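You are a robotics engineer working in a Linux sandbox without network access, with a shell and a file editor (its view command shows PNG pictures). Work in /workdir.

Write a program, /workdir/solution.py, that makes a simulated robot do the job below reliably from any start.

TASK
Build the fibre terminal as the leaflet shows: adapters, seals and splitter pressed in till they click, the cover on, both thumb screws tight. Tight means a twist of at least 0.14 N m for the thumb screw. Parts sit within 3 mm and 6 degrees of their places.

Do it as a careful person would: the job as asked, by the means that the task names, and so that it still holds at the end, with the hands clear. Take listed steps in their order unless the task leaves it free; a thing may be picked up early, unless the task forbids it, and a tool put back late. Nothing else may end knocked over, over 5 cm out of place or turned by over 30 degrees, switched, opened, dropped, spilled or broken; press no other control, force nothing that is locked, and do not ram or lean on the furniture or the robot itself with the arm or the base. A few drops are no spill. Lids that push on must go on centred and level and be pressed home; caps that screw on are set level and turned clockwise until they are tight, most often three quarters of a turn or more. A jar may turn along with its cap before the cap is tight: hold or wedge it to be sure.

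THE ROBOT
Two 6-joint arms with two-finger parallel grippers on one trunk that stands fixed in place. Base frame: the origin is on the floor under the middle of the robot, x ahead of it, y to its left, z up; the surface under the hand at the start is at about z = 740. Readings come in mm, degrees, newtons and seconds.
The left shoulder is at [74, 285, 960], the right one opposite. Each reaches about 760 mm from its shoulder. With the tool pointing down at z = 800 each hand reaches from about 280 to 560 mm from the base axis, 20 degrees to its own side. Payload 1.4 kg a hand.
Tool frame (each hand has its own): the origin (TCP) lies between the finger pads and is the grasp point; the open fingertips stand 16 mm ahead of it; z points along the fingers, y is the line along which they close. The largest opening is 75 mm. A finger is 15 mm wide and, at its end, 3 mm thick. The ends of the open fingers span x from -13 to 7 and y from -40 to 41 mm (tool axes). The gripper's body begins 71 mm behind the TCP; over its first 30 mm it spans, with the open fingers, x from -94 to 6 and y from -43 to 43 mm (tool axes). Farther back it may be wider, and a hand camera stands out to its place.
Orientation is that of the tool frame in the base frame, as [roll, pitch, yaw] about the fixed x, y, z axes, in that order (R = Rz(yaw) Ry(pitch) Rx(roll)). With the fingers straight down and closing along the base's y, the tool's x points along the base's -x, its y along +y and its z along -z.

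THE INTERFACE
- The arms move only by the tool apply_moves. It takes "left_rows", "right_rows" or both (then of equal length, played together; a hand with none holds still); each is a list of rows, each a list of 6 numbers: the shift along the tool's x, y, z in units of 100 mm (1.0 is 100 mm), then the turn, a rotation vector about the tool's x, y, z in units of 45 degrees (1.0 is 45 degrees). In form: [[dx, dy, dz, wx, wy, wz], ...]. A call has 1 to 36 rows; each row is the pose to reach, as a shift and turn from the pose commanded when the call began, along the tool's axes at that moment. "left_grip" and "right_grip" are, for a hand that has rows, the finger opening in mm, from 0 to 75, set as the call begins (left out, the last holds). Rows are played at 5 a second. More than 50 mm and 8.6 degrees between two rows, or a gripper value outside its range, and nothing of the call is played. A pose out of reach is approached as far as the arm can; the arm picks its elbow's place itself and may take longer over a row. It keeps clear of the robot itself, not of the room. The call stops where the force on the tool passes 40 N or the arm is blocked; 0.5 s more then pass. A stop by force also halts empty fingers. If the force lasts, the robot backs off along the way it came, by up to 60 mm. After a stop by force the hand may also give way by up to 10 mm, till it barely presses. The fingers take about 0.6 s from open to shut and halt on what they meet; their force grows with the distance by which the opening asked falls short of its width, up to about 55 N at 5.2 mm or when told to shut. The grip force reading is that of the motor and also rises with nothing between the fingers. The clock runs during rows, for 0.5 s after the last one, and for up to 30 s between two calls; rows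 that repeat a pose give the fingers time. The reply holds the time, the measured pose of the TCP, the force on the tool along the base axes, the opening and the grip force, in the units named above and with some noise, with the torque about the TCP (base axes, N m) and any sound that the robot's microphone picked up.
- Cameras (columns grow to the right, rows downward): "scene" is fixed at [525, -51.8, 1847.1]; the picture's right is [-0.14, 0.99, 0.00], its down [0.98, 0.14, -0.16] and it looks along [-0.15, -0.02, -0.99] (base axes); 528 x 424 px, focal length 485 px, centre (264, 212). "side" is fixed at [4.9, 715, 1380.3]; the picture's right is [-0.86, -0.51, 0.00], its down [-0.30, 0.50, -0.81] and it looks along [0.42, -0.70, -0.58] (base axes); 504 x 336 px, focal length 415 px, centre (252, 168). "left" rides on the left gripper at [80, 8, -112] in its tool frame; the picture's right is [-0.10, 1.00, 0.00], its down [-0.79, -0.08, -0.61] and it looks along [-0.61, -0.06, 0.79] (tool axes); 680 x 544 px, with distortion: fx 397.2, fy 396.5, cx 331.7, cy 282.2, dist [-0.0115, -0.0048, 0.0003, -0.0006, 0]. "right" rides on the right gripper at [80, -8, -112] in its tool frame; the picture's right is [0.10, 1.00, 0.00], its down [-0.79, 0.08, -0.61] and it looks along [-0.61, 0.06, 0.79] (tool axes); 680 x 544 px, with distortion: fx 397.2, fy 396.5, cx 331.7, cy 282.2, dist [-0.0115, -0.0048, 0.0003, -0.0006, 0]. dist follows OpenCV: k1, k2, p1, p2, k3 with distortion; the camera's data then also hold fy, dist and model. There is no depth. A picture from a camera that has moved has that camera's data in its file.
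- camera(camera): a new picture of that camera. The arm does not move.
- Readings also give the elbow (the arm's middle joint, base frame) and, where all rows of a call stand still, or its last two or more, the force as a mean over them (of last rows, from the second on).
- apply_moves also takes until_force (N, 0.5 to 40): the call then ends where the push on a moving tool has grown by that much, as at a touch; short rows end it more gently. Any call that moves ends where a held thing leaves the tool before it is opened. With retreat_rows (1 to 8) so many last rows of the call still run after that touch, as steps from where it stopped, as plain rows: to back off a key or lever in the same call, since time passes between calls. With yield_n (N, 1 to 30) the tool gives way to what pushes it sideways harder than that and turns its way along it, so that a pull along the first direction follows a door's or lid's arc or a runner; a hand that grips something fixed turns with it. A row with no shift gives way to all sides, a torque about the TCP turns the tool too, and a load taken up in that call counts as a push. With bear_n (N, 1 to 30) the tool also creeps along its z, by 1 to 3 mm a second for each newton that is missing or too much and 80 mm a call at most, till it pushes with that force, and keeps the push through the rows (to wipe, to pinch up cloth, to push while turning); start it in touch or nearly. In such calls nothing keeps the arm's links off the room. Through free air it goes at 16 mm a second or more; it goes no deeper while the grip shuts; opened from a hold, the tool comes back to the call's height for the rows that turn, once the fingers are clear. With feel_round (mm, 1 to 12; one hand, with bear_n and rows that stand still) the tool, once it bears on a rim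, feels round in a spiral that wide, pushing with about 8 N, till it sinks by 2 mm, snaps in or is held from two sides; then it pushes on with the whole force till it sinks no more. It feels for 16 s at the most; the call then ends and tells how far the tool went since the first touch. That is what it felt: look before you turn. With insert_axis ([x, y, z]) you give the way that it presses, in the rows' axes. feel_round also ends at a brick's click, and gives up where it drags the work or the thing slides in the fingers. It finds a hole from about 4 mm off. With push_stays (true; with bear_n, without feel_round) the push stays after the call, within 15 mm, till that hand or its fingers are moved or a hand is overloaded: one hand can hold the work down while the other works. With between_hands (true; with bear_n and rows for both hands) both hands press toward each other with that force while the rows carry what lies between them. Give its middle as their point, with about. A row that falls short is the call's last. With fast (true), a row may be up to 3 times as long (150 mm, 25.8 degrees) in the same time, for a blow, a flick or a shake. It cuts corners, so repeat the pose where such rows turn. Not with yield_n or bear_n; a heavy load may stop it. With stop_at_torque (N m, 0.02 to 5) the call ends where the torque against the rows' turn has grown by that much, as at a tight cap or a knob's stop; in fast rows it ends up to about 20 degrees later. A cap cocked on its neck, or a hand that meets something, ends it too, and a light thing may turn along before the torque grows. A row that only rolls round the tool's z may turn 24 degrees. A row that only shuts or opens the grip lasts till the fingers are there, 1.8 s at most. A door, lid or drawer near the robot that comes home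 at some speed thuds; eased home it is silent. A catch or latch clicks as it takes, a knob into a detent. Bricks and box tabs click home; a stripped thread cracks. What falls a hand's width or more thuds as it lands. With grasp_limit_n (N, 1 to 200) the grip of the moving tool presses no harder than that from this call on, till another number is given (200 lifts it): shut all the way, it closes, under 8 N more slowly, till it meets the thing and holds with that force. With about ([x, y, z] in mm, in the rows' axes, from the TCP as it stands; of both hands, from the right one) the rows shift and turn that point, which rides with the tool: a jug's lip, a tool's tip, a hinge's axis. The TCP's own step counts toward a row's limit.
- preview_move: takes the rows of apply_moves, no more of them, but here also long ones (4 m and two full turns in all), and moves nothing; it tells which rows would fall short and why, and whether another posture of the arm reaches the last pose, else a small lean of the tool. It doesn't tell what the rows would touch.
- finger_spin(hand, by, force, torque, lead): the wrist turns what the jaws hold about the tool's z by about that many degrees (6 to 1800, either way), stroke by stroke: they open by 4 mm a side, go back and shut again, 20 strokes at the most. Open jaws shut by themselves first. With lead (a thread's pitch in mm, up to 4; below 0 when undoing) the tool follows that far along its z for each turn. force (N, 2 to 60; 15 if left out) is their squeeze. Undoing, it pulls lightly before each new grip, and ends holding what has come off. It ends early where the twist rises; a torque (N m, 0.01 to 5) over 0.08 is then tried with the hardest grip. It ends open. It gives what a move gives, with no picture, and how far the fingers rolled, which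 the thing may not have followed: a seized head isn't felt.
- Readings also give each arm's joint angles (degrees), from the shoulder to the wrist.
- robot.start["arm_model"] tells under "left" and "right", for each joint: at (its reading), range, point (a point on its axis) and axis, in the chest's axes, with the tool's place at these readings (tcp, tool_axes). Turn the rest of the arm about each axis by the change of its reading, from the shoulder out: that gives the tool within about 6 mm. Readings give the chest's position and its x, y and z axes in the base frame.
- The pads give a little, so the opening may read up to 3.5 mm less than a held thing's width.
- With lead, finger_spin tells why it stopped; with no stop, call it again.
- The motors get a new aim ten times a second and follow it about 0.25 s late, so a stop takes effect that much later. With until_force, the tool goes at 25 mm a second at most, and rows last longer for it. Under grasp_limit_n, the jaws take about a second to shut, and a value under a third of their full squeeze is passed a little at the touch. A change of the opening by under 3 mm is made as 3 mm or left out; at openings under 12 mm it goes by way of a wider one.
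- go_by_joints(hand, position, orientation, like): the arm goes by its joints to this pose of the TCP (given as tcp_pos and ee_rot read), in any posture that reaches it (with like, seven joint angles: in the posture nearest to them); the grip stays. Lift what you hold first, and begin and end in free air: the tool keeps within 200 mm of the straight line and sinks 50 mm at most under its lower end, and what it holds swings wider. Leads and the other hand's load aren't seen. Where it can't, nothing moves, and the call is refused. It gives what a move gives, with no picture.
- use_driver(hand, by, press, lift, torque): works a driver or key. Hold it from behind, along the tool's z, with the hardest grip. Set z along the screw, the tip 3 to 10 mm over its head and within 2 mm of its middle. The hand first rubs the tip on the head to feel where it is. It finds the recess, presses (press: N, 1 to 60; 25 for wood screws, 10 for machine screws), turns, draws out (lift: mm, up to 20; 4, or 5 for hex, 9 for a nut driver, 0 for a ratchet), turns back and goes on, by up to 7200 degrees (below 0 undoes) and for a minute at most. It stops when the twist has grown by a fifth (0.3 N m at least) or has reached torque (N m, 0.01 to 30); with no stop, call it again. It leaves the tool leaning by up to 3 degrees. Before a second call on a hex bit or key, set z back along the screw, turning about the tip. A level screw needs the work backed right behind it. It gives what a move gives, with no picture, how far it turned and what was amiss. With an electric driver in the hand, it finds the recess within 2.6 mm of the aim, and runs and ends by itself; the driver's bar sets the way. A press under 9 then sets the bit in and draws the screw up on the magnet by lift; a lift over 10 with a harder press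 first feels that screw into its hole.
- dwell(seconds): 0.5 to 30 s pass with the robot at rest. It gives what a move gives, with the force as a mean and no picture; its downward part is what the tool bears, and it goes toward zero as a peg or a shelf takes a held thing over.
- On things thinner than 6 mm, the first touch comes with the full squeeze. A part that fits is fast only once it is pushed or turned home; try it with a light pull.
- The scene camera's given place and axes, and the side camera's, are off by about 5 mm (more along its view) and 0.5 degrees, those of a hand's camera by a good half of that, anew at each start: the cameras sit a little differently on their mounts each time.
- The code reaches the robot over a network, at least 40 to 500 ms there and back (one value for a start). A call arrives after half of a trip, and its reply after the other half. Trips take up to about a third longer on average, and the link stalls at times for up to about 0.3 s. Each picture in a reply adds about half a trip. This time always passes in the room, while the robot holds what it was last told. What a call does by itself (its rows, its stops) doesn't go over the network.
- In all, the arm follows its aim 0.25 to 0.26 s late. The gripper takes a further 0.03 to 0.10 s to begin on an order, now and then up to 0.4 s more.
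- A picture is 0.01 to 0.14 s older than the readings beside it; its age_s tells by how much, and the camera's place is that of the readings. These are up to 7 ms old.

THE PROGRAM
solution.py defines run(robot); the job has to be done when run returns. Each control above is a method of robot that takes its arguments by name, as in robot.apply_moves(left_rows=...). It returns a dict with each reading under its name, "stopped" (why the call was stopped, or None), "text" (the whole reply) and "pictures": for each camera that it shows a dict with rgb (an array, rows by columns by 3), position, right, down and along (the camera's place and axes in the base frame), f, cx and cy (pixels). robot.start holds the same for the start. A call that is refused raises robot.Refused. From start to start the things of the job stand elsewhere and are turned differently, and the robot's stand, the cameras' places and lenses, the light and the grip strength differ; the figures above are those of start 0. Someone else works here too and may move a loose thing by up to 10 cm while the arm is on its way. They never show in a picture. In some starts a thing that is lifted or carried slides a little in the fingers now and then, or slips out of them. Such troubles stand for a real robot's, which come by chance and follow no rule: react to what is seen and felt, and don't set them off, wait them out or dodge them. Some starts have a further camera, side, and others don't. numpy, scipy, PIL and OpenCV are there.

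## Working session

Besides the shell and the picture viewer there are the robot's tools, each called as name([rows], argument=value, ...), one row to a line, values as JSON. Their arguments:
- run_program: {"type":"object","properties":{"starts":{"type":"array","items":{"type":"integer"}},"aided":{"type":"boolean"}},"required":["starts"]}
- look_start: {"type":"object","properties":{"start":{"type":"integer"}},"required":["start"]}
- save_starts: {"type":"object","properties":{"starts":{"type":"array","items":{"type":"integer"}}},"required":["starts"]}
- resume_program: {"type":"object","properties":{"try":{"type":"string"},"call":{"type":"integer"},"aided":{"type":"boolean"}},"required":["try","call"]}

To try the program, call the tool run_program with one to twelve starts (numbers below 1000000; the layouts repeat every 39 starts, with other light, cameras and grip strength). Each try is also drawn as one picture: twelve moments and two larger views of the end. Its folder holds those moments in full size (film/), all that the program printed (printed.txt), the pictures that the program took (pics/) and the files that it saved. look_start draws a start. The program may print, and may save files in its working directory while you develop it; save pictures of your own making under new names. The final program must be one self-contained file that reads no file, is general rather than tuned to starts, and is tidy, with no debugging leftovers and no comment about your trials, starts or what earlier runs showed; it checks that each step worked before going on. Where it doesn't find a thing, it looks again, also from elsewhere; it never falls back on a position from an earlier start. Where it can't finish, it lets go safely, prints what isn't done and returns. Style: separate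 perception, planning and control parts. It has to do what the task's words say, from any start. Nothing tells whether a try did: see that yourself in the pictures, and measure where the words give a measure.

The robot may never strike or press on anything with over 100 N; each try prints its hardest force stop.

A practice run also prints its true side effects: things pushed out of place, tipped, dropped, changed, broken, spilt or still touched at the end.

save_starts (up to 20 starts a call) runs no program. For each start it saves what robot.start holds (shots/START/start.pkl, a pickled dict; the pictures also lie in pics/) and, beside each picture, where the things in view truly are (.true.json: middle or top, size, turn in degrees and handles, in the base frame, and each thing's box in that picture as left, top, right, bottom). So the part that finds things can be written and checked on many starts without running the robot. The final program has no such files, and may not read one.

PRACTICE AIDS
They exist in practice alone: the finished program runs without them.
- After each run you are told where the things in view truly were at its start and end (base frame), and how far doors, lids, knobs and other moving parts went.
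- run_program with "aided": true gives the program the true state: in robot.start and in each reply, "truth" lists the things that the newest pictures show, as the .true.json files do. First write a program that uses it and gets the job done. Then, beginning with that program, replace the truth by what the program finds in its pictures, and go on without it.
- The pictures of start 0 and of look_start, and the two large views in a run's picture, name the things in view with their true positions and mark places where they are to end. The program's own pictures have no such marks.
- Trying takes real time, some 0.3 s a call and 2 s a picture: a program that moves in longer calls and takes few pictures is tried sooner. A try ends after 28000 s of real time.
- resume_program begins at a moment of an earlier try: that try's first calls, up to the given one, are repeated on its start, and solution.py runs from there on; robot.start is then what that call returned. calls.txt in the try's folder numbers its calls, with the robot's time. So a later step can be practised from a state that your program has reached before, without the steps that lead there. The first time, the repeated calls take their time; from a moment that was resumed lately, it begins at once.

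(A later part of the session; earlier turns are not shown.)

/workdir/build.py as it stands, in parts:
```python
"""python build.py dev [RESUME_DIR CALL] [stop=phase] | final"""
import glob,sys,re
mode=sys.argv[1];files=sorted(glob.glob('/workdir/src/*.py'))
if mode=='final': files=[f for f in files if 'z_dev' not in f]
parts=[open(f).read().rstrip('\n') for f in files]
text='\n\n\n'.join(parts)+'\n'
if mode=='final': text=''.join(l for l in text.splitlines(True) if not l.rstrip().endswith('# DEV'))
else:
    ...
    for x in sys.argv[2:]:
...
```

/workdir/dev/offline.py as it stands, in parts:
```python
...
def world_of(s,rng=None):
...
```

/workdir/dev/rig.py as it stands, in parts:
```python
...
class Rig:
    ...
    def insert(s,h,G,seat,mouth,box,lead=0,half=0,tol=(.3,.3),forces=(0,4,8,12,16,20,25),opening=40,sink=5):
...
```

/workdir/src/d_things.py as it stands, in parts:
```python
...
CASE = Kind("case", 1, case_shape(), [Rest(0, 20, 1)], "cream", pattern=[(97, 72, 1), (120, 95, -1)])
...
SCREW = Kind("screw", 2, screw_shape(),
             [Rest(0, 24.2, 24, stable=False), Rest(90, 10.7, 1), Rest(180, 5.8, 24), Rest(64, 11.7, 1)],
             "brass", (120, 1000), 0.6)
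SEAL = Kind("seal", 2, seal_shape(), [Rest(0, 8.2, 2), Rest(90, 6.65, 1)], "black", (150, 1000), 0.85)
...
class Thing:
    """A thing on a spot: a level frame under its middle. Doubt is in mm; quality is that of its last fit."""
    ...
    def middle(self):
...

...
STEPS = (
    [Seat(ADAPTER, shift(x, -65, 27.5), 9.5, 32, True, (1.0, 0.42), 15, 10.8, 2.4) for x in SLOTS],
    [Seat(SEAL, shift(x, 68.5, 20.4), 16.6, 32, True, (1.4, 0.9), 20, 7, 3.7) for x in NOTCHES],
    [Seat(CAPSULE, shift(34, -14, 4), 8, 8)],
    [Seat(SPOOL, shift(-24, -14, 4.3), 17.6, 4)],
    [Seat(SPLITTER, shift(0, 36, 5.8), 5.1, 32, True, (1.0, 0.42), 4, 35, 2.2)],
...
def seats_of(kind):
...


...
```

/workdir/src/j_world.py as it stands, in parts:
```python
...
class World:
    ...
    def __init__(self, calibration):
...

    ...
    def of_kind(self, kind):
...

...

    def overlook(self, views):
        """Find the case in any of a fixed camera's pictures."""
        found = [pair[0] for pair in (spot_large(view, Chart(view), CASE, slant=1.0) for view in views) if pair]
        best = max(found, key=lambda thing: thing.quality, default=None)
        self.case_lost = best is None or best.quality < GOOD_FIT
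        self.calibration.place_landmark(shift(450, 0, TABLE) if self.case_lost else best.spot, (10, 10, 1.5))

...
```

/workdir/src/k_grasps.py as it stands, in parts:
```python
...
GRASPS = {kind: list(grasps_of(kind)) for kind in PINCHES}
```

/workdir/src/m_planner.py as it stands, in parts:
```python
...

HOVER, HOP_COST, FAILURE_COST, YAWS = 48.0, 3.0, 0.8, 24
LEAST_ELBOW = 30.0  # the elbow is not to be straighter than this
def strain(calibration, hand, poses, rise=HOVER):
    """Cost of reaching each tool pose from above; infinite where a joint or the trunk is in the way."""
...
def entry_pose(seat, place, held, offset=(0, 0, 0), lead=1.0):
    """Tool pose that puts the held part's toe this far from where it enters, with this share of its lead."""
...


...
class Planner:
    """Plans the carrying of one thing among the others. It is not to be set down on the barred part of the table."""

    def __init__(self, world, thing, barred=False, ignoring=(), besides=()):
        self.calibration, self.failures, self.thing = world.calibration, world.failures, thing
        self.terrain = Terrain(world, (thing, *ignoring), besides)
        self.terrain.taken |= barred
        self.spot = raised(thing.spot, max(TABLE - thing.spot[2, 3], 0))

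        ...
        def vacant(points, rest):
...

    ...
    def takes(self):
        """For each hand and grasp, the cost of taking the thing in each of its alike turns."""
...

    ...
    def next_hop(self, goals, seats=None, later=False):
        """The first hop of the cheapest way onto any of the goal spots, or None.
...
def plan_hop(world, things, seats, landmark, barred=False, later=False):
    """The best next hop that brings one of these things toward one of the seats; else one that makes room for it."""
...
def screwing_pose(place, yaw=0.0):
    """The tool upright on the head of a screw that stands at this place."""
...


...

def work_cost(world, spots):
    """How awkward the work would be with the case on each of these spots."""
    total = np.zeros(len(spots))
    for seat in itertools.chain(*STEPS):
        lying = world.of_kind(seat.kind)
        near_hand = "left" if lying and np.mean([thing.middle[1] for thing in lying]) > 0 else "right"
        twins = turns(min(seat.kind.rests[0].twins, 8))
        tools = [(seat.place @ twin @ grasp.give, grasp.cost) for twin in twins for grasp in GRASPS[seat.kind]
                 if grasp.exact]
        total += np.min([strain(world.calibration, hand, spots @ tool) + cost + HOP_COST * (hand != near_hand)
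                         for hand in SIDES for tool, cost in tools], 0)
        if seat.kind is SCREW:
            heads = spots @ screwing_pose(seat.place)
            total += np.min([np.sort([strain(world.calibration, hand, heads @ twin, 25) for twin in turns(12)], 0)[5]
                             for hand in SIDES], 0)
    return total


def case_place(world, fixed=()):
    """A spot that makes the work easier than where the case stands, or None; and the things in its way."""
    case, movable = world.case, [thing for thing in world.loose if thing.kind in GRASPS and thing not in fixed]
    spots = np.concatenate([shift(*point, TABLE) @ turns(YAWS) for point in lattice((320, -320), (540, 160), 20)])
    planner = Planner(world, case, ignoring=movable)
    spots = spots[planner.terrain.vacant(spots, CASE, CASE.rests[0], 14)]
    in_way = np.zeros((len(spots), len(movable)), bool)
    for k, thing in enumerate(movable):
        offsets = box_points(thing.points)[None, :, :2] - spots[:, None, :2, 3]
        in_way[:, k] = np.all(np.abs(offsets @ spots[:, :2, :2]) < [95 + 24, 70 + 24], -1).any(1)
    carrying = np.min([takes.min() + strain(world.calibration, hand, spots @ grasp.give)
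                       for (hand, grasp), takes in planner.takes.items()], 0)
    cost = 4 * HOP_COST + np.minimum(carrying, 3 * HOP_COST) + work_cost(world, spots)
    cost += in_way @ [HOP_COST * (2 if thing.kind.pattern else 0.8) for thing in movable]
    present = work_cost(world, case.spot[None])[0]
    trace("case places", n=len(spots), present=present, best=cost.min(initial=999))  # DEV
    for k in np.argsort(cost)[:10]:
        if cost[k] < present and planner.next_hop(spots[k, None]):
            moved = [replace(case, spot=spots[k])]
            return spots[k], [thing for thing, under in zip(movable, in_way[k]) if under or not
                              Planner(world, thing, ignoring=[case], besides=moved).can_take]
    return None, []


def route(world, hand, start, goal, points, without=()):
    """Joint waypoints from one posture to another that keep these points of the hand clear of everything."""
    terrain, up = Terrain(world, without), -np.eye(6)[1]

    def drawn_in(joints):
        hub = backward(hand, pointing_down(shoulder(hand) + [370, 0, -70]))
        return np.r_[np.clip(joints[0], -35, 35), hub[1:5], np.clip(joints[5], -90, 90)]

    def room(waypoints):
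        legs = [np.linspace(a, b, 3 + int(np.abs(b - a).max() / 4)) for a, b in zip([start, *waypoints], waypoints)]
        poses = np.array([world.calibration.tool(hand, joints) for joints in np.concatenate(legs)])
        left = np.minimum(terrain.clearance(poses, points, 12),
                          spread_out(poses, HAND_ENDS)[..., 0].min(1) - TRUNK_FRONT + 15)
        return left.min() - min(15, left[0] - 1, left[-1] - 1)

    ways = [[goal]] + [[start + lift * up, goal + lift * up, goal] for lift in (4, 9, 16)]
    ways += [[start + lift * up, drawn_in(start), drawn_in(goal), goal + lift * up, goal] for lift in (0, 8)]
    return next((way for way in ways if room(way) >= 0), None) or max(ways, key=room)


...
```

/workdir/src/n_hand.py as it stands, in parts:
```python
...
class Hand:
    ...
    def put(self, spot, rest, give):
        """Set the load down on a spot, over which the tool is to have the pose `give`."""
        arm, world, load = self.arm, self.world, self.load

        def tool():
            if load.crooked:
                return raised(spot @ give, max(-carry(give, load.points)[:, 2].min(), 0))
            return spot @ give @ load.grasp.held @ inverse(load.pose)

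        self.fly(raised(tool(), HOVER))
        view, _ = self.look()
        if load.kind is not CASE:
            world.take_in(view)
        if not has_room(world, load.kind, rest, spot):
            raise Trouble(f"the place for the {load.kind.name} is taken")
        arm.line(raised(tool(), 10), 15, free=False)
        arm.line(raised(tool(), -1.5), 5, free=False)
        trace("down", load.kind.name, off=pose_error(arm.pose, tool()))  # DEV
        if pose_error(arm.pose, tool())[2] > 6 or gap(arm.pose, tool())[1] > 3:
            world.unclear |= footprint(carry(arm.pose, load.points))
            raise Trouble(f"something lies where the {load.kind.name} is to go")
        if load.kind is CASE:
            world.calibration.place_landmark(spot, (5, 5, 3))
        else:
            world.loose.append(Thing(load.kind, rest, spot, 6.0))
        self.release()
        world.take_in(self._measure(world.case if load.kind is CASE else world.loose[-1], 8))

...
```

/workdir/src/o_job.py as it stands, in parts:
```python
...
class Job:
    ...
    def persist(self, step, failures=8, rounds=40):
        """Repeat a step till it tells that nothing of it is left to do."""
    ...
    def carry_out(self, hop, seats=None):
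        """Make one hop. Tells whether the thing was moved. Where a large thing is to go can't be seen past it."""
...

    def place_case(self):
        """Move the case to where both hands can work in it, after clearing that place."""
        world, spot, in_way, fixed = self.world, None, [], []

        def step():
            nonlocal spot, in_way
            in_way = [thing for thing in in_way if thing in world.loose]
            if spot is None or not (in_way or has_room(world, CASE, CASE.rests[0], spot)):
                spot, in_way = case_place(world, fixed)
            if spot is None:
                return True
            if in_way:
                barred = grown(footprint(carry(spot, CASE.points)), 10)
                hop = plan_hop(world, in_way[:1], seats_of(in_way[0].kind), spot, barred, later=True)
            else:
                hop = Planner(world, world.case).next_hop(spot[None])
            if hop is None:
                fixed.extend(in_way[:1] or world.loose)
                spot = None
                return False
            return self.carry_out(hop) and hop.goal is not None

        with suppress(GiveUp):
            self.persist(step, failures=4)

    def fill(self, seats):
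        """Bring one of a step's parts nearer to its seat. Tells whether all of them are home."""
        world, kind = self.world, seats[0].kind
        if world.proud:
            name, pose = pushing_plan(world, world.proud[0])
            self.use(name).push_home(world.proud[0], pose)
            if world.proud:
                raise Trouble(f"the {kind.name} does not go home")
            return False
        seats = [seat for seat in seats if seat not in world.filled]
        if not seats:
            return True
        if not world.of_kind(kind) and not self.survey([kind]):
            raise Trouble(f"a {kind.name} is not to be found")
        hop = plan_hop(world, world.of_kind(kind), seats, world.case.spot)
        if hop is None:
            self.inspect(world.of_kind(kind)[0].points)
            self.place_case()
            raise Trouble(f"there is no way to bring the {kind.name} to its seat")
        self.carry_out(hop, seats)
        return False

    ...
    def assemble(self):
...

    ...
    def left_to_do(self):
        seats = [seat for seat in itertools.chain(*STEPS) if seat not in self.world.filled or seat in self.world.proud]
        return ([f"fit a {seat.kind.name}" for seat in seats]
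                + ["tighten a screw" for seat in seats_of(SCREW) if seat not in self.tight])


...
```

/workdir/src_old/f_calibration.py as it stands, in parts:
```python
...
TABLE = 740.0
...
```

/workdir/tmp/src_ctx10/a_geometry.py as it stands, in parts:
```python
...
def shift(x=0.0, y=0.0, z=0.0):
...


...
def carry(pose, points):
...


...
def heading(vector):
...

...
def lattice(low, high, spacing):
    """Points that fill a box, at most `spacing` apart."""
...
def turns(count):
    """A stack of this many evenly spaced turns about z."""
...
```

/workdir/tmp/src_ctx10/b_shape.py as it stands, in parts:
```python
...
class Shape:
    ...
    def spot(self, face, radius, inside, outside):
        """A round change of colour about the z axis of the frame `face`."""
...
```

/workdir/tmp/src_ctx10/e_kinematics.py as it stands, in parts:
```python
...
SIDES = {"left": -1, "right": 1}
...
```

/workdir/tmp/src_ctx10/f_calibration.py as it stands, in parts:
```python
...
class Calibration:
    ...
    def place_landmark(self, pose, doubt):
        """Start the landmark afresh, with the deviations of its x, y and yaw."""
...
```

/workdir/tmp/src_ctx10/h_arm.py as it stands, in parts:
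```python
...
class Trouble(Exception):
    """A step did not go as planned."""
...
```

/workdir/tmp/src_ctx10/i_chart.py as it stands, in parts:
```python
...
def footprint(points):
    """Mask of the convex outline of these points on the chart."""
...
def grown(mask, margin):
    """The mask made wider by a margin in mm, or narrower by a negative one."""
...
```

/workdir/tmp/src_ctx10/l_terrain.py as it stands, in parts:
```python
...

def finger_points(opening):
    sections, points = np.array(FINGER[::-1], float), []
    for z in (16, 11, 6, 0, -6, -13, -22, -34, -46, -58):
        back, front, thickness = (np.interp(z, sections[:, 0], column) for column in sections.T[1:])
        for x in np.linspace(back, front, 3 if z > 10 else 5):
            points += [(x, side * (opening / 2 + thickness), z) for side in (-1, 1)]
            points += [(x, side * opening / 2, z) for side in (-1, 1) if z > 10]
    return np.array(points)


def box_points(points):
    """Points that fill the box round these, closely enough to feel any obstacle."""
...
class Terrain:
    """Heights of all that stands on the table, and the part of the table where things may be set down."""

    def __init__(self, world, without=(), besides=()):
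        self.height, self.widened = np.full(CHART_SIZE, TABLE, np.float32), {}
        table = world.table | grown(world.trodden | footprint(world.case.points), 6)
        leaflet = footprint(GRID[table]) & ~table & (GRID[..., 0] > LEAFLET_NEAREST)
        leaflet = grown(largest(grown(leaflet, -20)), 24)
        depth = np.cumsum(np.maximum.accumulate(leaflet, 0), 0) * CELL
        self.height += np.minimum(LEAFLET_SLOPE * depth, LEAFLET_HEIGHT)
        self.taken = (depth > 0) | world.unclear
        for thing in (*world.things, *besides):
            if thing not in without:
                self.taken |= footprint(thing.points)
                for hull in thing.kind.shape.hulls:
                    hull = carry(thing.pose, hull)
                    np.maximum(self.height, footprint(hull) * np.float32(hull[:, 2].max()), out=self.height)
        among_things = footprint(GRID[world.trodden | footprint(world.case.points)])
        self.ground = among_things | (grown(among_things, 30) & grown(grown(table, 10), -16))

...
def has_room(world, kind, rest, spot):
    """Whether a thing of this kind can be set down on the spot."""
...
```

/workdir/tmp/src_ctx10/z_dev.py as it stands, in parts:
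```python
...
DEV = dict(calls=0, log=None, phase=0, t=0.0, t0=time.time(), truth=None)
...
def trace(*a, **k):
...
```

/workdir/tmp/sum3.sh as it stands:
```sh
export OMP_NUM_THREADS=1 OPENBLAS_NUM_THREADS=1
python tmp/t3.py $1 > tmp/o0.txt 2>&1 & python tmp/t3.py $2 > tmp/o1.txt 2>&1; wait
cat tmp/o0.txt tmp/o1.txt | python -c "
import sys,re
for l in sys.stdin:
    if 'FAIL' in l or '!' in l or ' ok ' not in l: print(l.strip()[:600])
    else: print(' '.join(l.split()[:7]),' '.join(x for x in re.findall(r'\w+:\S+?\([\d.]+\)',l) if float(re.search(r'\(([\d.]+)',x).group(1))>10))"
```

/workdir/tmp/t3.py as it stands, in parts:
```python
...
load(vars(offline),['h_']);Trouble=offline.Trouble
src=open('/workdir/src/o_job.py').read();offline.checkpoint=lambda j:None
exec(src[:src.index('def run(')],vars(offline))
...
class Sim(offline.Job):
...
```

```bash
cd /workdir && cat > tmp/t4.py <<'E'
import sys; sys.path.insert(0,'/workdir/tmp')
from t3 import *
s=1;w=world_of(s,np.random.default_rng(s));j=Sim(w,np.random.default_rng(0))
class Z0: 
    def normal(s,m,d,n=None): return np.zeros(n) if n else 0.0
j.rng=Z0()
try: j.place_case();j.assemble()
except offline.GiveUp as e: print('FAIL',e)
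print(' '.join(j.out))
for t in w.of_kind(SEAL):
    P=Planner(w,t);print(t.middle,heading(t.spot[:3,0]),P.can_take,[(h,round(np.degrees(np.arcsin(g.take[2,0]))*-1),g.end.roll,g.width,c.min().round(1)) for (h,g),c in P.takes.items() if c.min()<np.inf])
E
OMP_NUM_THREADS=1 python tmp/t4.py
```

```text
FAIL there is no way to bring the seal to its seat
cas:L12(0.2)[460. -40.] ada:Rx0(0.0) ada:Rx0(0.0) ada:Rx0(0.0) ada:Rx24(1.8) sea:R40f(4.8) sea:Lx12(1.7) ! ! ! ! ! ! ! !
[ 344.   -156.    746.65] -164.00000000000003 True [('left', 24, 90, 21.8, np.float64(1.6)), ('left', 35, 90, 21.8, np.float64(2.4)), ('left', 45, 90, 21.8, np.float64(8.2)), ('left', 40, 0, 21.8, np.float64(0.0)), ('left', 35, 0, 21.8, np.float64(0.1)), ('left', -12, 90, 16.5, np.float64(2.0)), ('left', -24, 90, 16.5, np.float64(3.0)), ('left', 24, 90, 16.5, np.float64(3.1)), ('left', 35, 90, 16.5, np.float64(3.4)), ('left', 45, 90, 16.5, np.float64(5.5)), ('right', 0, 90, 21.8, np.float64(1.0)), ('right', 12, 90, 21.8, np.float64(1.2)), ('right', -12, 90, 21.8, np.float64(1.2)), ('right', 24, 90, 21.8, np.float64(2.1)), ('right', -24, 90, 21.8, np.float64(1.6)), ('right', -35, 90, 21.8, np.float64(3.6)), ('right', 45, 90, 21.8, np.float64(8.2)), ('right', 0, 90, 21.8, np.float64(1.0)), ('right', 12, 90, 21.8, np.float64(1.2)), ('right', -12, 90, 21.8, np.float64(1.2)), ('right', 24, 90, 21.8, np.float64(1.6)), ('right', -24, 90, 21.8, np.float64(1.6)), ('right', 35, 90, 21.8, np.float64(2.4)), ('right', -35, 90, 21.8, np.float64(3.6)), ('right', 45, 90, 21.8, np.float64(3.2)), ('right', 45, 90, 21.8, np.float64(8.9)), ('right', 52, 90, 21.8, np.float64(5.4)), ('right', -32, 0, 21.8, np.float64(1.4)), ('right', -27, 0, 21.8, np.float64(0.3)), ('right', -37, 0, 21.8, np.float64(1.3)), ('right', 0, 90, 16.5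, np.float64(1.0)), ('right', 12, 90, 16.5, np.float64(1.2)), ('right', -12, 90, 16.5, np.float64(1.2)), ('right', 24, 90, 16.5, np.float64(2.0)), ('right', -24, 90, 16.5, np.float64(4.1))]
```

```bash
cd /workdir && sed -n 1,30p src/a_geometry.py && grep -n "def place_landmark" -A12 src/f_calibration.py && python - <<'E'
def sub(f,a,b):
    s=open('src/'+f).read();assert s.count(a)==1,(f,a,s.count(a));open('src/'+f,'w').write(s.replace(a,b))
s=open('src/m_planner.py').read()
a=s.index('def work_cost(');b=s.index('def route(')
s=s[:a]+'''def work_cost(world, spots):
    """A rough measure of how awkward the work would be with the case on each of these spots."""
    total = np.zeros(len(spots))
    for seat in world.unfilled(itertools.chain(*STEPS)):
        lying, costs = world.of_kind(seat.kind), []
        near_hand = "left" if lying and np.mean([thing.middle[1] for thing in lying]) > 0 else "right"
        for hand, twin, grasp in itertools.product(SIDES, turns(min(seat.kind.rests[0].twins, 8)), GRASPS[seat.kind]):
            if grasp.exact:
                cost = strain(world.calibration, hand, spots @ (seat.place @ twin @ grasp.give))
                if seat.lead:
                    entries = spots @ entry_pose(seat, seat.place @ twin, grasp.held)
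                    cost = np.maximum(cost, strain(world.calibration, hand, entries, 30))
                costs.append(cost + grasp.cost + HOP_COST * (hand != near_hand) * (3 if seat.kind.pattern else 1))
        total += np.min(costs, 0)
        if seat.kind is SCREW:
            heads = spots @ screwing_pose(seat.place)
            total += np.min([np.sort([strain(world.calibration, hand, heads @ twin, 25) for twin in turns(12)], 0)[5]
                             for hand in SIDES], 0)
    return total


def moving_hop(world, spot, in_way):
    """The next hop toward having the case on a spot: one that clears a thing away, else one of the case."""
    if not in_way:
        return Planner(world, world.case).next_hop(spot[None])
    barred = grown(footprint(carry(spot, CASE.points)), 10)
    return plan_hop(world, in_way[:1], seats_of(in_way[0].kind), spot, barred, later=True)


def rehearse(world, spot=None, in_way=()):
    """The cost of the rest of the job, played through in the mind, where the case is first moved to this spot."""
    world, total = world.copy(), 0.0
    for _ in range(0 if spot is None else len(in_way) + 4):
        hop = moving_hop(world, spot, [thing for thing in in_way if thing in world.loose])
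        if hop is None:
            return np.inf
        world.imagine(hop)
        total += hop.cost + HOP_COST * (3 if hop.thing.kind is CASE else 1)
        if hop.goal is not None:
            break
    for step in STEPS:
        for _ in range(4 * len(step) + 2):
            things, seats = world.of_kind(step[0].kind), world.unfilled(step)
            hop = plan_hop(world, things, seats, world.case.spot) if seats else None
            if hop is None:
                break
            world.imagine(hop, seats)
            total += hop.cost + HOP_COST * (2 if hop.thing.kind.pattern else 1)
        total += STUCK_COST * min(len(things), len(seats))
    return total


def case_place(world):
    """A spot that makes the work easier than where the case stands, or None; and the things in its way."""
    case = world.case
    movable = [thing for thing in world.loose if thing.kind in GRASPS and Planner(world, thing).can_take]
    spots = np.concatenate([shift(*point, TABLE) @ turns(YAWS) for point in lattice((320, -320), (540, 160), 20)])
    planner = Planner(world, case, ignoring=movable)
    spots = spots[planner.terrain.vacant(spots, CASE, CASE.rests[0], 14)]
    under = np.zeros((len(spots), len(movable)), bool)
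    for k, thing in enumerate(movable):
        offsets = box_points(thing.points)[None, :, :2] - spots[:, None, :2, 3]
        under[:, k] = np.all(np.abs(offsets @ spots[:, :2, :2]) < [95 + 24, 70 + 24], -1).any(1)
    carrying = np.min([takes.min() + strain(world.calibration, hand, spots @ grasp.give)
                       for (hand, grasp), takes in planner.takes.items()], 0)
    rough = np.minimum(carrying, 3 * HOP_COST) + work_cost(world, spots)
    rough += under @ [HOP_COST * (2 if thing.kind.pattern else 0.8) for thing in movable]
    plans = [(rehearse(world), None, [])]
    while np.any(rough < np.inf) and len(plans) <= (4 if min(plan[0] for plan in plans) < STUCK_COST else 12):
        spot, moved = spots[rough.argmin()], world.copy()
        moved.calibration.place_landmark(spot)
        in_way = [thing for thing, covered in zip(movable, under[rough.argmin()])
                  if covered or not Planner(moved, thing).can_take]
        plans.append((rehearse(world, spot, in_way), spot, in_way))
        trace("case place", rough=rough.min(), cost=plans[-1][0], present=plans[0][0], at=spot[:2, 3], yaw=heading(spot[:3, 0]))  # DEV
        rough[(np.linalg.norm(spots[:, :3, 3] - spot[:3, 3], axis=1) < 50) & (spots[:, :3, 0] @ spot[:3, 0] > 0.9)] = np.inf
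    return min(plans, key=lambda plan: plan[0])[1:]


'''+s[b:]
open('src/m_planner.py','w').write(s)
sub('m_planner.py','HOVER, HOP_COST, FAILURE_COST, YAWS = 48.0, 3.0, 0.8, 24','HOVER, YAWS = 48.0, 24\nHOP_COST, FAILURE_COST, STUCK_COST = 3.0, 0.8, 1000.0')
sub('m_planner.py','def __init__(self, world, thing, barred=False, ignoring=(), besides=()):','def __init__(self, world, thing, barred=False, ignoring=()):')
sub('m_planner.py','Terrain(world, (thing, *ignoring), besides)','Terrain(world, (thing, *ignoring))')
sub('l_terrain.py','def __init__(self, world, without=(), besides=()):','def __init__(self, world, without=()):')
sub('l_terrain.py','for thing in (*world.things, *besides):','for thing in world.things:')
sub('j_world.py','''    def overlook(self, views):''','''    def unfilled(self, seats):
        return [seat for seat in seats if seat not in self.filled]

    def copy(self):
        """A world to try things out in."""
        other = copy(self)
        other.calibration, other._case = deepcopy(self.calibration), copy(self._case)
        other.loose, other.filled = list(self.loose), list(self.filled)
        return other

    def imagine(self, hop, seats=None):
        """Take a hop as made."""
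        if hop.thing.kind is CASE:
            return self.calibration.place_landmark(hop.spot)
        self.loose.remove(hop.thing)
        if hop.goal is None:
            self.loose.append(Thing(hop.thing.kind, hop.grasp.end, hop.spot))
        else:
            self.filled.append(seats[hop.goal])

    def overlook(self, views):''')
s=open('src/o_job.py').read()
a=s.index('    def place_case(');b=s.index('    def fill(')
s=s[:a]+'''    def place_case(self):
        """Move the case to where both hands can work in it, after clearing that place."""
        world, spot, in_way = self.world, None, []

        def step():
            nonlocal spot, in_way
            in_way = [thing for thing in in_way if thing in world.loose]
            if spot is None or not (in_way or has_room(world, CASE, CASE.rests[0], spot)):
                spot, in_way = case_place(world)
            if spot is None:
                return True
            hop = moving_hop(world, spot, in_way)
            if hop is None:
                spot = None
                raise Trouble("there is no way to move the case")
            return self.carry_out(hop) and hop.goal is not None

        with suppress(GiveUp):
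            self.persist(step, failures=4)

'''+s[b:]
s=s.replace("seats = [seat for seat in seats if seat not in world.filled]","seats = world.unfilled(seats)")
s=s.replace("seats = [seat for seat in itertools.chain(*STEPS) if seat not in self.world.filled or seat in self.world.proud]","seats = self.world.proud + self.world.unfilled(itertools.chain(*STEPS))")
open('src/o_job.py','w').write(s)
E
```

```text
import itertools
from collections import Counter
from contextlib import suppress
from dataclasses import dataclass, replace
from functools import cached_property, lru_cache

import cv2
import numpy as np
from scipy.spatial.transform import Rotation

# =============================================================================
# Geometry. Poses are 4 x 4 matrices, in mm; angles are in degrees.
# =============================================================================

X, Y, Z = np.eye(3)


def unit(v):
    v = np.asarray(v, float)
    return v / np.maximum(np.linalg.norm(v, axis=-1, keepdims=True), 1e-12)


def frame(rotation=None, origin=(0, 0, 0)):
    pose = np.eye(4)
    if rotation is not None:
        pose[:3, :3] = rotation
    pose[:3, 3] = origin
    return pose


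88:    def place_landmark(self, pose, doubt):
89-        """Start the landmark afresh, with the deviations of its x, y and yaw."""
90-        self.state[self.LANDMARK] = *pose[:2, 3], heading(pose[:3, 0])
91-        self.cov[self.LANDMARK], self.cov[:, self.LANDMARK] = 0, 0
92-        self.loosen(doubt)
93-
94-    def loosen(self, doubt):
95-        """Allow for the landmark having moved by about this much in x, y and yaw."""
96-        self.cov[self.LANDMARK, self.LANDMARK] += np.square(doubt)
97-
98-    @property
99-    def landmark(self):
100-        x, y, yaw = self.state[self.LANDMARK]
```

```bash
cd /workdir && python - <<'E'
def sub(f,a,b):
    s=open('src/'+f).read();assert s.count(a)==1,(f,a,s.count(a));open('src/'+f,'w').write(s.replace(a,b))
sub('a_geometry.py','from contextlib import suppress\n','from contextlib import suppress\nfrom copy import copy, deepcopy\n')
sub('f_calibration.py','def place_landmark(self, pose, doubt):','def place_landmark(self, pose, doubt=(5, 5, 3)):')
sub('n_hand.py','world.calibration.place_landmark(spot, (5, 5, 3))','world.calibration.place_landmark(spot)')
E
sed -i 's/^if __name__==.__main__.:/if __name__=="__main__":\n    offline.VERB="v" in sys.argv;sys.argv=[a for a in sys.argv if a!="v"]/' tmp/t3.py
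timeout 570 bash tmp/sum3.sh "v 1 seed=1 1 7" "v 5 seed=1 5 seed=2 5"; cat tmp/o0.txt tmp/o1.txt | grep " ok " | cut -c1-800
```

```text
case place rough=11.95 cost=87.46 present=88.89 at=[ 440. -100.] yaw=-90.0
case place rough=13.49 cost=87.45 present=88.89 at=[ 440. -100.] yaw=90.0
case place rough=15.04 cost=87.91 present=88.89 at=[440. -40.] yaw=90.0
case place rough=15.06 cost=93.48 present=88.89 at=[440. -40.] yaw=-90.0
1 0 ok n 17 t 90 
case place rough=11.95 cost=99.7 present=106.18 at=[ 440. -100.] yaw=-90.0
case place rough=13.49 cost=99.13 present=106.18 at=[ 440. -100.] yaw=90.0
case place rough=15.04 cost=90.22 present=106.18 at=[440. -40.] yaw=90.0
case place rough=15.06 cost=110.04 present=106.18 at=[440. -40.] yaw=-90.0
1 1 ok n 17 t 89 
case place rough=10.03 cost=91.98 present=1088.49 at=[ 440. -100.] yaw=-90.0
case place rough=11.75 cost=93.92 present=1088.49 at=[ 440. -100.] yaw=90.0
case place rough=13.5 cost=91.63 present=1088.49 at=[440. -40.] yaw=-75.0
case place rough=15.55 cost=98.05 present=1088.49 at=[420.  40.] yaw=-120.0
7 1 ok n 18 t 92 
case place rough=22.97 cost=160.06 present=7078.42 at=[ 460. -100.] yaw=-75.0
case place rough=31.92 cost=160.79 present=7078.42 at=[ 460. -100.] yaw=105.0
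case place rough=35.45 cost=1158.57 present=7078.42 at=[ 460. -160.] yaw=-75.0
case place rough=38.05 cost=1159.86 present=7078.42 at=[ 480. -220.] yaw=-75.0
5 0 ok n 26 t 158 cov:L35(12.0)
case place rough=20.57 cost=143.68 present=7078.34 at=[ 460. -100.] yaw=-75.0
case place rough=29.52 cost=145.02 present=7078.34 at=[ 460. -100.] yaw=105.0
case place rough=35.45 cost=1142.97 present=7078.34 at=[ 460. -160.] yaw=-75.0
case place rough=38.05 cost=1148.41 present=7078.34 at=[ 480. -220.] yaw=-75.0
5 1 ok n 23 t 153 
case place rough=22.97 cost=150.84 present=7079.98 at=[ 460. -100.] yaw=-75.0
case place rough=31.92 cost=151.51 present=7079.98 at=[ 460. -100.] yaw=105.0
case place rough=35.45 cost=1157.94 present=7079.98 at=[ 460. -160.] yaw=-75.0
case place rough=35.65 cost=1156.02 present=7079.98 at=[ 480. -220.] yaw=-75.0
5 2 ok n 24 t 168 
1 0 ok n 17 t 90 sea:R40f(3.0) sea:L40f(3.2) cas:R-12(1.4)[ 440. -100.] ada:Rx0(0.0) ada:Rx0(0.2) ada:Rx12(0.5) ada:Rx24(1.8) sea:Rx0(0.0) sea:Rx0(0.0) cap:Rx0(0.0) spo:Rx0(1.2) spl:Rx24(3.0) dec:Rx24(1.9) cov:Lx24(2.9) scr:Lx45f(0.7) scr:R24(5.3) scr:Rx40f(0.0)
1 1 ok n 17 t 89 sea:R40f(4.2) cas:R-12(1.4)[440. -40.] ada:Rx12(0.5) ada:Rx12(0.9) ada:Rx24(1.9) ada:Rx24(2.7) sea:Rx0(0.0) sea:L40f(3.8) sea:Lx0(0.0) cap:Rx0(0.1) spo:Rx12(0.4) spl:Rx24(3.0) dec:Lx12(0.8) cov:Lx12(1.4) scr:Lx45f(1.0) scr:R24(5.5) scr:Rx40f(0.0)
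7 1 ok n 18 t 92 dec:Lx0(3.8)[390. 150.] cas:L24(0.6)[440. -40.] ada:Rx0(0.0) ada:Rx0(0.0) ada:Rx-12(0.4) ada:Rx12(0.7) sea:R40f(4.2) sea:Rx12(1.1) sea:R-37f(4.3) sea:Lx12(0.7) cap:Rx0(0.0) spo:Rx0(0.1) spl:Rx12(1.7) dec:Lx12(0.8) cov:Lx12(1.2) scr:Rx35f(1.3) scr:L24(5.0) scr:Rx40f(0.0)
5 0 ok n 26 t 158 ada:Rx0(3.0) sea:R0(8.1) spl:Rx0(3.3) scr:R12(3.5) scr:R24(4.1) cas:L0(0.9)[ 460. -100.] ada:Rx0(0.0) ada:Rx12(0.4) ada:Rx0(0.0) ada:R35(4.9) ada:Rx0(0.0) sea:L40f(4.0) sea:Rx0(1.0) sea:R-27f(6.3) sea:Rx-24(3.0) cap:Rx0(0.0) spo:R52(8.9) spo:Rx0(1.2) spl:Rx0(1.2) dec:Lx24(2.8) cov:L35(12.0)[580.  40.] cov:R35(6.8)[ 540. -290.] cov:Rx12(0.4) scr:Lx40f(0.0) scr:L0(3.0) scr:Rx40f(0.0)
5 1 ok n 23 t 153 sea:R40f(4.0) spl:Rx0(3.2) scr:R12(3.5) scr:R24(4.1) cas:L0(0.9)[ 460. -100.] ada:Rx0(0.0) ada:Rx0(0.0) ada:Rx0(1.2) ada:R35(4.8) ada:Rx0(0.0) sea:Rx0(1.0) sea:L40f(6.1) sea:Rx-24(3.1) cap:Rx0(0.0) spo:R52(9.2) spo:Rx0(1.2) spl:Rx0(1.2) dec:Lx24(2.6) cov:L35(8.0)[580. 300.] cov:Lx24(3.5) scr:Lx40f(0.0) scr:L0(3.0) scr:Rx40f(0.0)
5 2 ok n 24 t 168 ada:Rx0(3.0) sea:R0(8.1) spl:Rx0(3.3) scr:R12(3.5) scr:R24(4.1) cas:L0(0.9)[ 460. -100.] ada:Rx0(0.0) ada:Rx0(0.0) ada:Rx0(0.0) ada:R35(4.8) ada:Rx0(0.0) sea:R35f(5.2) sea:Rx0(0.9) sea:R35f(9.6) sea:Rx-24(2.9) cap:Rx0(0.0) spo:R52(7.6) spo:Rx0(0.0) spl:Rx0(1.2) dec:Lx24(2.5) cov:Lx24(4.7) scr:Lx40f(0.0) scr:L0(3.0) scr:Rx40f(0.0)
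```

```bash
cd /workdir && OMP_NUM_THREADS=1 OPENBLAS_NUM_THREADS=1 python -m cProfile -o tmp/prof.out tmp/t3.py 7 > /dev/null; python -c "
import pstats;pstats.Stats('tmp/prof.out').sort_stats('cumtime').print_stats(32)" | tail -36 | cut -c1-130; cat src/e_kinematics.py | sed -n 1,69p; grep -n "def postures" -A22 src/f_calibration.py
```

```text
   ncalls  tottime  percall  cumtime  percall filename:lineno(function)
    402/1    0.013    0.000  124.978  124.978 {built-in method builtins.exec}
        1    0.000    0.000  124.978  124.978 tmp/t3.py:1(<module>)
       11    0.000    0.000  123.750   11.250 <string>:25(persist)
        1    0.000    0.000  109.305  109.305 <string>:150(place_case)
        2    0.000    0.000  109.305   54.652 <string>:154(step)
        1    0.158    0.158  108.623  108.623 /workdir/src/m_planner.py:268(case_place)
      102    0.006    0.000  106.775    1.047 /workdir/src/m_planner.py:168(plan_hop)
      164    0.058    0.000   98.816    0.603 /workdir/src/m_planner.py:109(next_hop)
      159    0.015    0.000   97.597    0.614 /workdir/src/m_planner.py:152(hop_into)
    25744    2.338    0.000   95.268    0.004 /workdir/src/m_planner.py:47(effort)
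        5    0.002    0.000   93.249   18.650 /workdir/src/m_planner.py:245(rehearse)
       48    0.456    0.010   80.788    1.683 /workdir/src/m_planner.py:132(_staged)
     8610    1.092    0.000   75.624    0.009 /workdir/src/m_planner.py:82(_efforts_at)
   102976   10.707    0.000   53.874    0.001 /workdir/src/l_terrain.py:55(clearance)
    28574    1.670    0.000   30.173    0.001 /workdir/src/m_planner.py:10(strain)
   103444   15.127    0.000   27.608    0.000 /workdir/src/i_chart.py:9(cells)
    28574    3.893    0.000   19.742    0.001 /workdir/src/f_calibration.py:82(postures)
   131760   17.655    0.000   18.433    0.000 /workdir/src/l_terrain.py:29(spread_out)
      227    0.207    0.001   17.427    0.077 /workdir/src/m_planner.py:97(takes)
        1    0.000    0.000   14.446   14.446 <string>:203(assemble)
       24    0.000    0.000   14.436    0.602 <string>:205(<lambda>)
       24    0.000    0.000   14.436    0.602 <string>:170(fill)
    25744    2.876    0.000   13.290    0.001 /workdir/src/l_terrain.py:14(finger_points)
      227    0.052    0.000   13.178    0.058 /workdir/src/m_planner.py:41(__init__)
      228    3.620    0.016   13.167    0.058 /workdir/src/l_terrain.py:38(__init__)
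    28576   10.919    0.000   12.640    0.000 /workdir/src/e_kinematics.py:43(backward)
      324    0.006    0.000   12.159    0.038 /workdir/src/m_planner.py:126(_first_hop)
   160619    0.180    0.000   10.692    0.000 {method 'clip' of 'numpy.ndarray' objects}


# =============================================================================
# Kinematics. Joint vectors hold the six moving joints, shoulder first.
# =============================================================================

SIDES = {"left": -1, "right": 1}
JOINT_LOW = np.array([-148.0, -88, 18, -88, 2, -118])
JOINT_HIGH = np.array([173.0, 118, 150, 88, 178, 118])
JOINT_STIFFNESS = np.array([80.0, 80, 80, 10, 10, 10])  # N m a radian
UPPER_ARM, FOREARM, WRIST, TOOL = 264.0, (245.0, 60.0), 74.0, (44.0, 166.3)


def shoulder(hand):
    return np.array([60.0, -300.0 * SIDES[hand], 960.0])


def joint_frames(hand, joints):
    """The frame after each joint, and last the tool's."""
    side = SIDES[hand]
    links = (shift(*shoulder(hand)) @ turn(2, side * joints[0]),
             shift(20) @ turn(1, joints[1]),
             shift(z=UPPER_ARM) @ turn(1, joints[2] - 90),
             shift(FOREARM[0], 0, FOREARM[1]) @ turn(1, joints[3] - 90),
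             shift(z=-WRIST) @ turn(0, side * (90 - joints[4])),
             turn(2, -side * joints[5]),
             shift(-TOOL[0], 0, -TOOL[1]) @ turn(1, 180))
    return list(itertools.accumulate(links, np.matmul))


def forward(hand, joints):
    return joint_frames(hand, joints)[-1]


def jacobian(hand, joints, point=(0, 0, 0)):
    """Shift of a point of the tool and turn of the tool, in base axes, per degree of each joint."""
    *frames, tool = joint_frames(hand, joints)
    side = SIDES[hand]
    axes = np.array([sign * at[:3, axis] for at, axis, sign
                     in zip(frames, (2, 1, 1, 1, 0, 2), (side, 1, 1, 1, -side, -side))])
    levers = carry(tool, point) - np.array([at[:3, 3] for at in frames])
    return np.r_[np.radians(np.cross(axes, levers)).T, axes.T]


def backward(hand, poses):
    """Joint angles for one tool pose or a stack of them; beyond reach the elbow reads as overstretched."""
    side, axes = SIDES[hand], poses[..., :3, :3] * [-1, 1, -1]
    wrist = poses[..., :3, 3] + axes @ [TOOL[0], 0, TOOL[1]] - shoulder(hand)
    swing = np.arctan2(wrist[..., 1], wrist[..., 0])
    cos, sin = np.cos(swing)[..., None], np.sin(swing)[..., None]
    ahead, across = cos * axes[..., 0, :] + sin * axes[..., 1, :], cos * axes[..., 1, :] - sin * axes[..., 0, :]
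    pitch = np.arctan2(ahead[..., 2], axes[..., 2, 2])
    lean, roll = -np.arcsin(np.clip(across[..., 2], -1, 1)), np.arctan2(across[..., 0], across[..., 1])
    out = np.hypot(wrist[..., 0], wrist[..., 1]) + WRIST * np.sin(pitch) - 20
    up, forearm = wrist[..., 2] + WRIST * np.cos(pitch), np.hypot(*FOREARM)
    stretch = (out ** 2 + up ** 2 - UPPER_ARM ** 2 - forearm ** 2) / (2 * UPPER_ARM * forearm)
    bend = np.arccos(np.clip(stretch, -1, 1))
    lift = np.arctan2(out, up) - np.arctan2(forearm * np.sin(bend), UPPER_ARM + forearm * np.cos(bend))
    elbow = bend + np.arctan2(FOREARM[1], FOREARM[0]) - np.maximum(stretch - 1, 0)
    return np.degrees(np.stack([side * swing, lift, elbow, pitch + np.pi - lift - elbow,
                                np.pi / 2 - side * lean, -side * roll], -1))


def joint_room(joints):
    """Degrees left to the nearest joint limit."""
    return np.minimum(joints - JOINT_LOW, JOINT_HIGH - joints).min(-1)


def pointing_down(position, yaw=0.0, tilt=0.0):
    """Tool pose with the fingers down and the camera on the -x side, tilted away from it, then turned."""
    return planar(*position, yaw) @ turn(1, 180 - tilt)
82:    def postures(self, hand, poses):
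83-        """The same for a stack of poses, to within a degree."""
84-        errors, pivot = self.state[self.slots[hand]], shoulder(hand)
85-        base = shift(*pivot) @ from_twist(errors[self.SHOULDER]) @ shift(*-pivot)
86-        return backward(hand, inverse(base) @ poses @ inverse(from_twist(errors[self.FLANGE]))) - errors[self.OFFSETS]
87-
88-    def place_landmark(self, pose, doubt=(5, 5, 3)):
89-        """Start the landmark afresh, with the deviations of its x, y and yaw."""
90-        self.state[self.LANDMARK] = *pose[:2, 3], heading(pose[:3, 0])
91-        self.cov[self.LANDMARK], self.cov[:, self.LANDMARK] = 0, 0
92-        self.loosen(doubt)
93-
94-    def loosen(self, doubt):
95-        """Allow for the landmark having moved by about this much in x, y and yaw."""
96-        self.cov[self.LANDMARK, self.LANDMARK] += np.square(doubt)
97-
98-    @property
99-    def landmark(self):
100-        x, y, yaw = self.state[self.LANDMARK]
101-        return planar(x, y, TABLE, yaw)
102-
103-    def _arrive(self, hand, joints):
104-        """Carry the local part of an arm's errors over to a new posture."""
```

```bash
cd /workdir && python - <<'E'
def sub(f,a,b):
    s=open('src/'+f).read();assert s.count(a)==1,(f,a,s.count(a));open('src/'+f,'w').write(s.replace(a,b))
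sub('l_terrain.py','def finger_points(opening):','@lru_cache(maxsize=32)\ndef finger_points(opening):')
E
python build.py dev; rm -rf tmp/simsrc; free -m; (OMP_NUM_THREADS=1 OPENBLAS_NUM_THREADS=1 nohup nice python tmp/t3.py seed=3 $(seq 38 -1 0) > tmp/all3.txt 2>&1 &); sleep 20; ps aux --sort=-rss | head -4 | cut -c1-150
```

```text
dev 2861 lines
               total        used        free      shared  buff/cache   available
Mem:            3984         356        3569          13         303        3628
Swap:              0           0           0
USER       PID %CPU %MEM    VSZ   RSS TTY      STAT START   TIME COMMAND
root         1  0.3  0.3  67532 14408 ?        S<Ll 03:21   3:33 /process_api --firecracker-init --addr 0.0.0.0:2024 --max-ws-buffer-size 32768 --bloc
```

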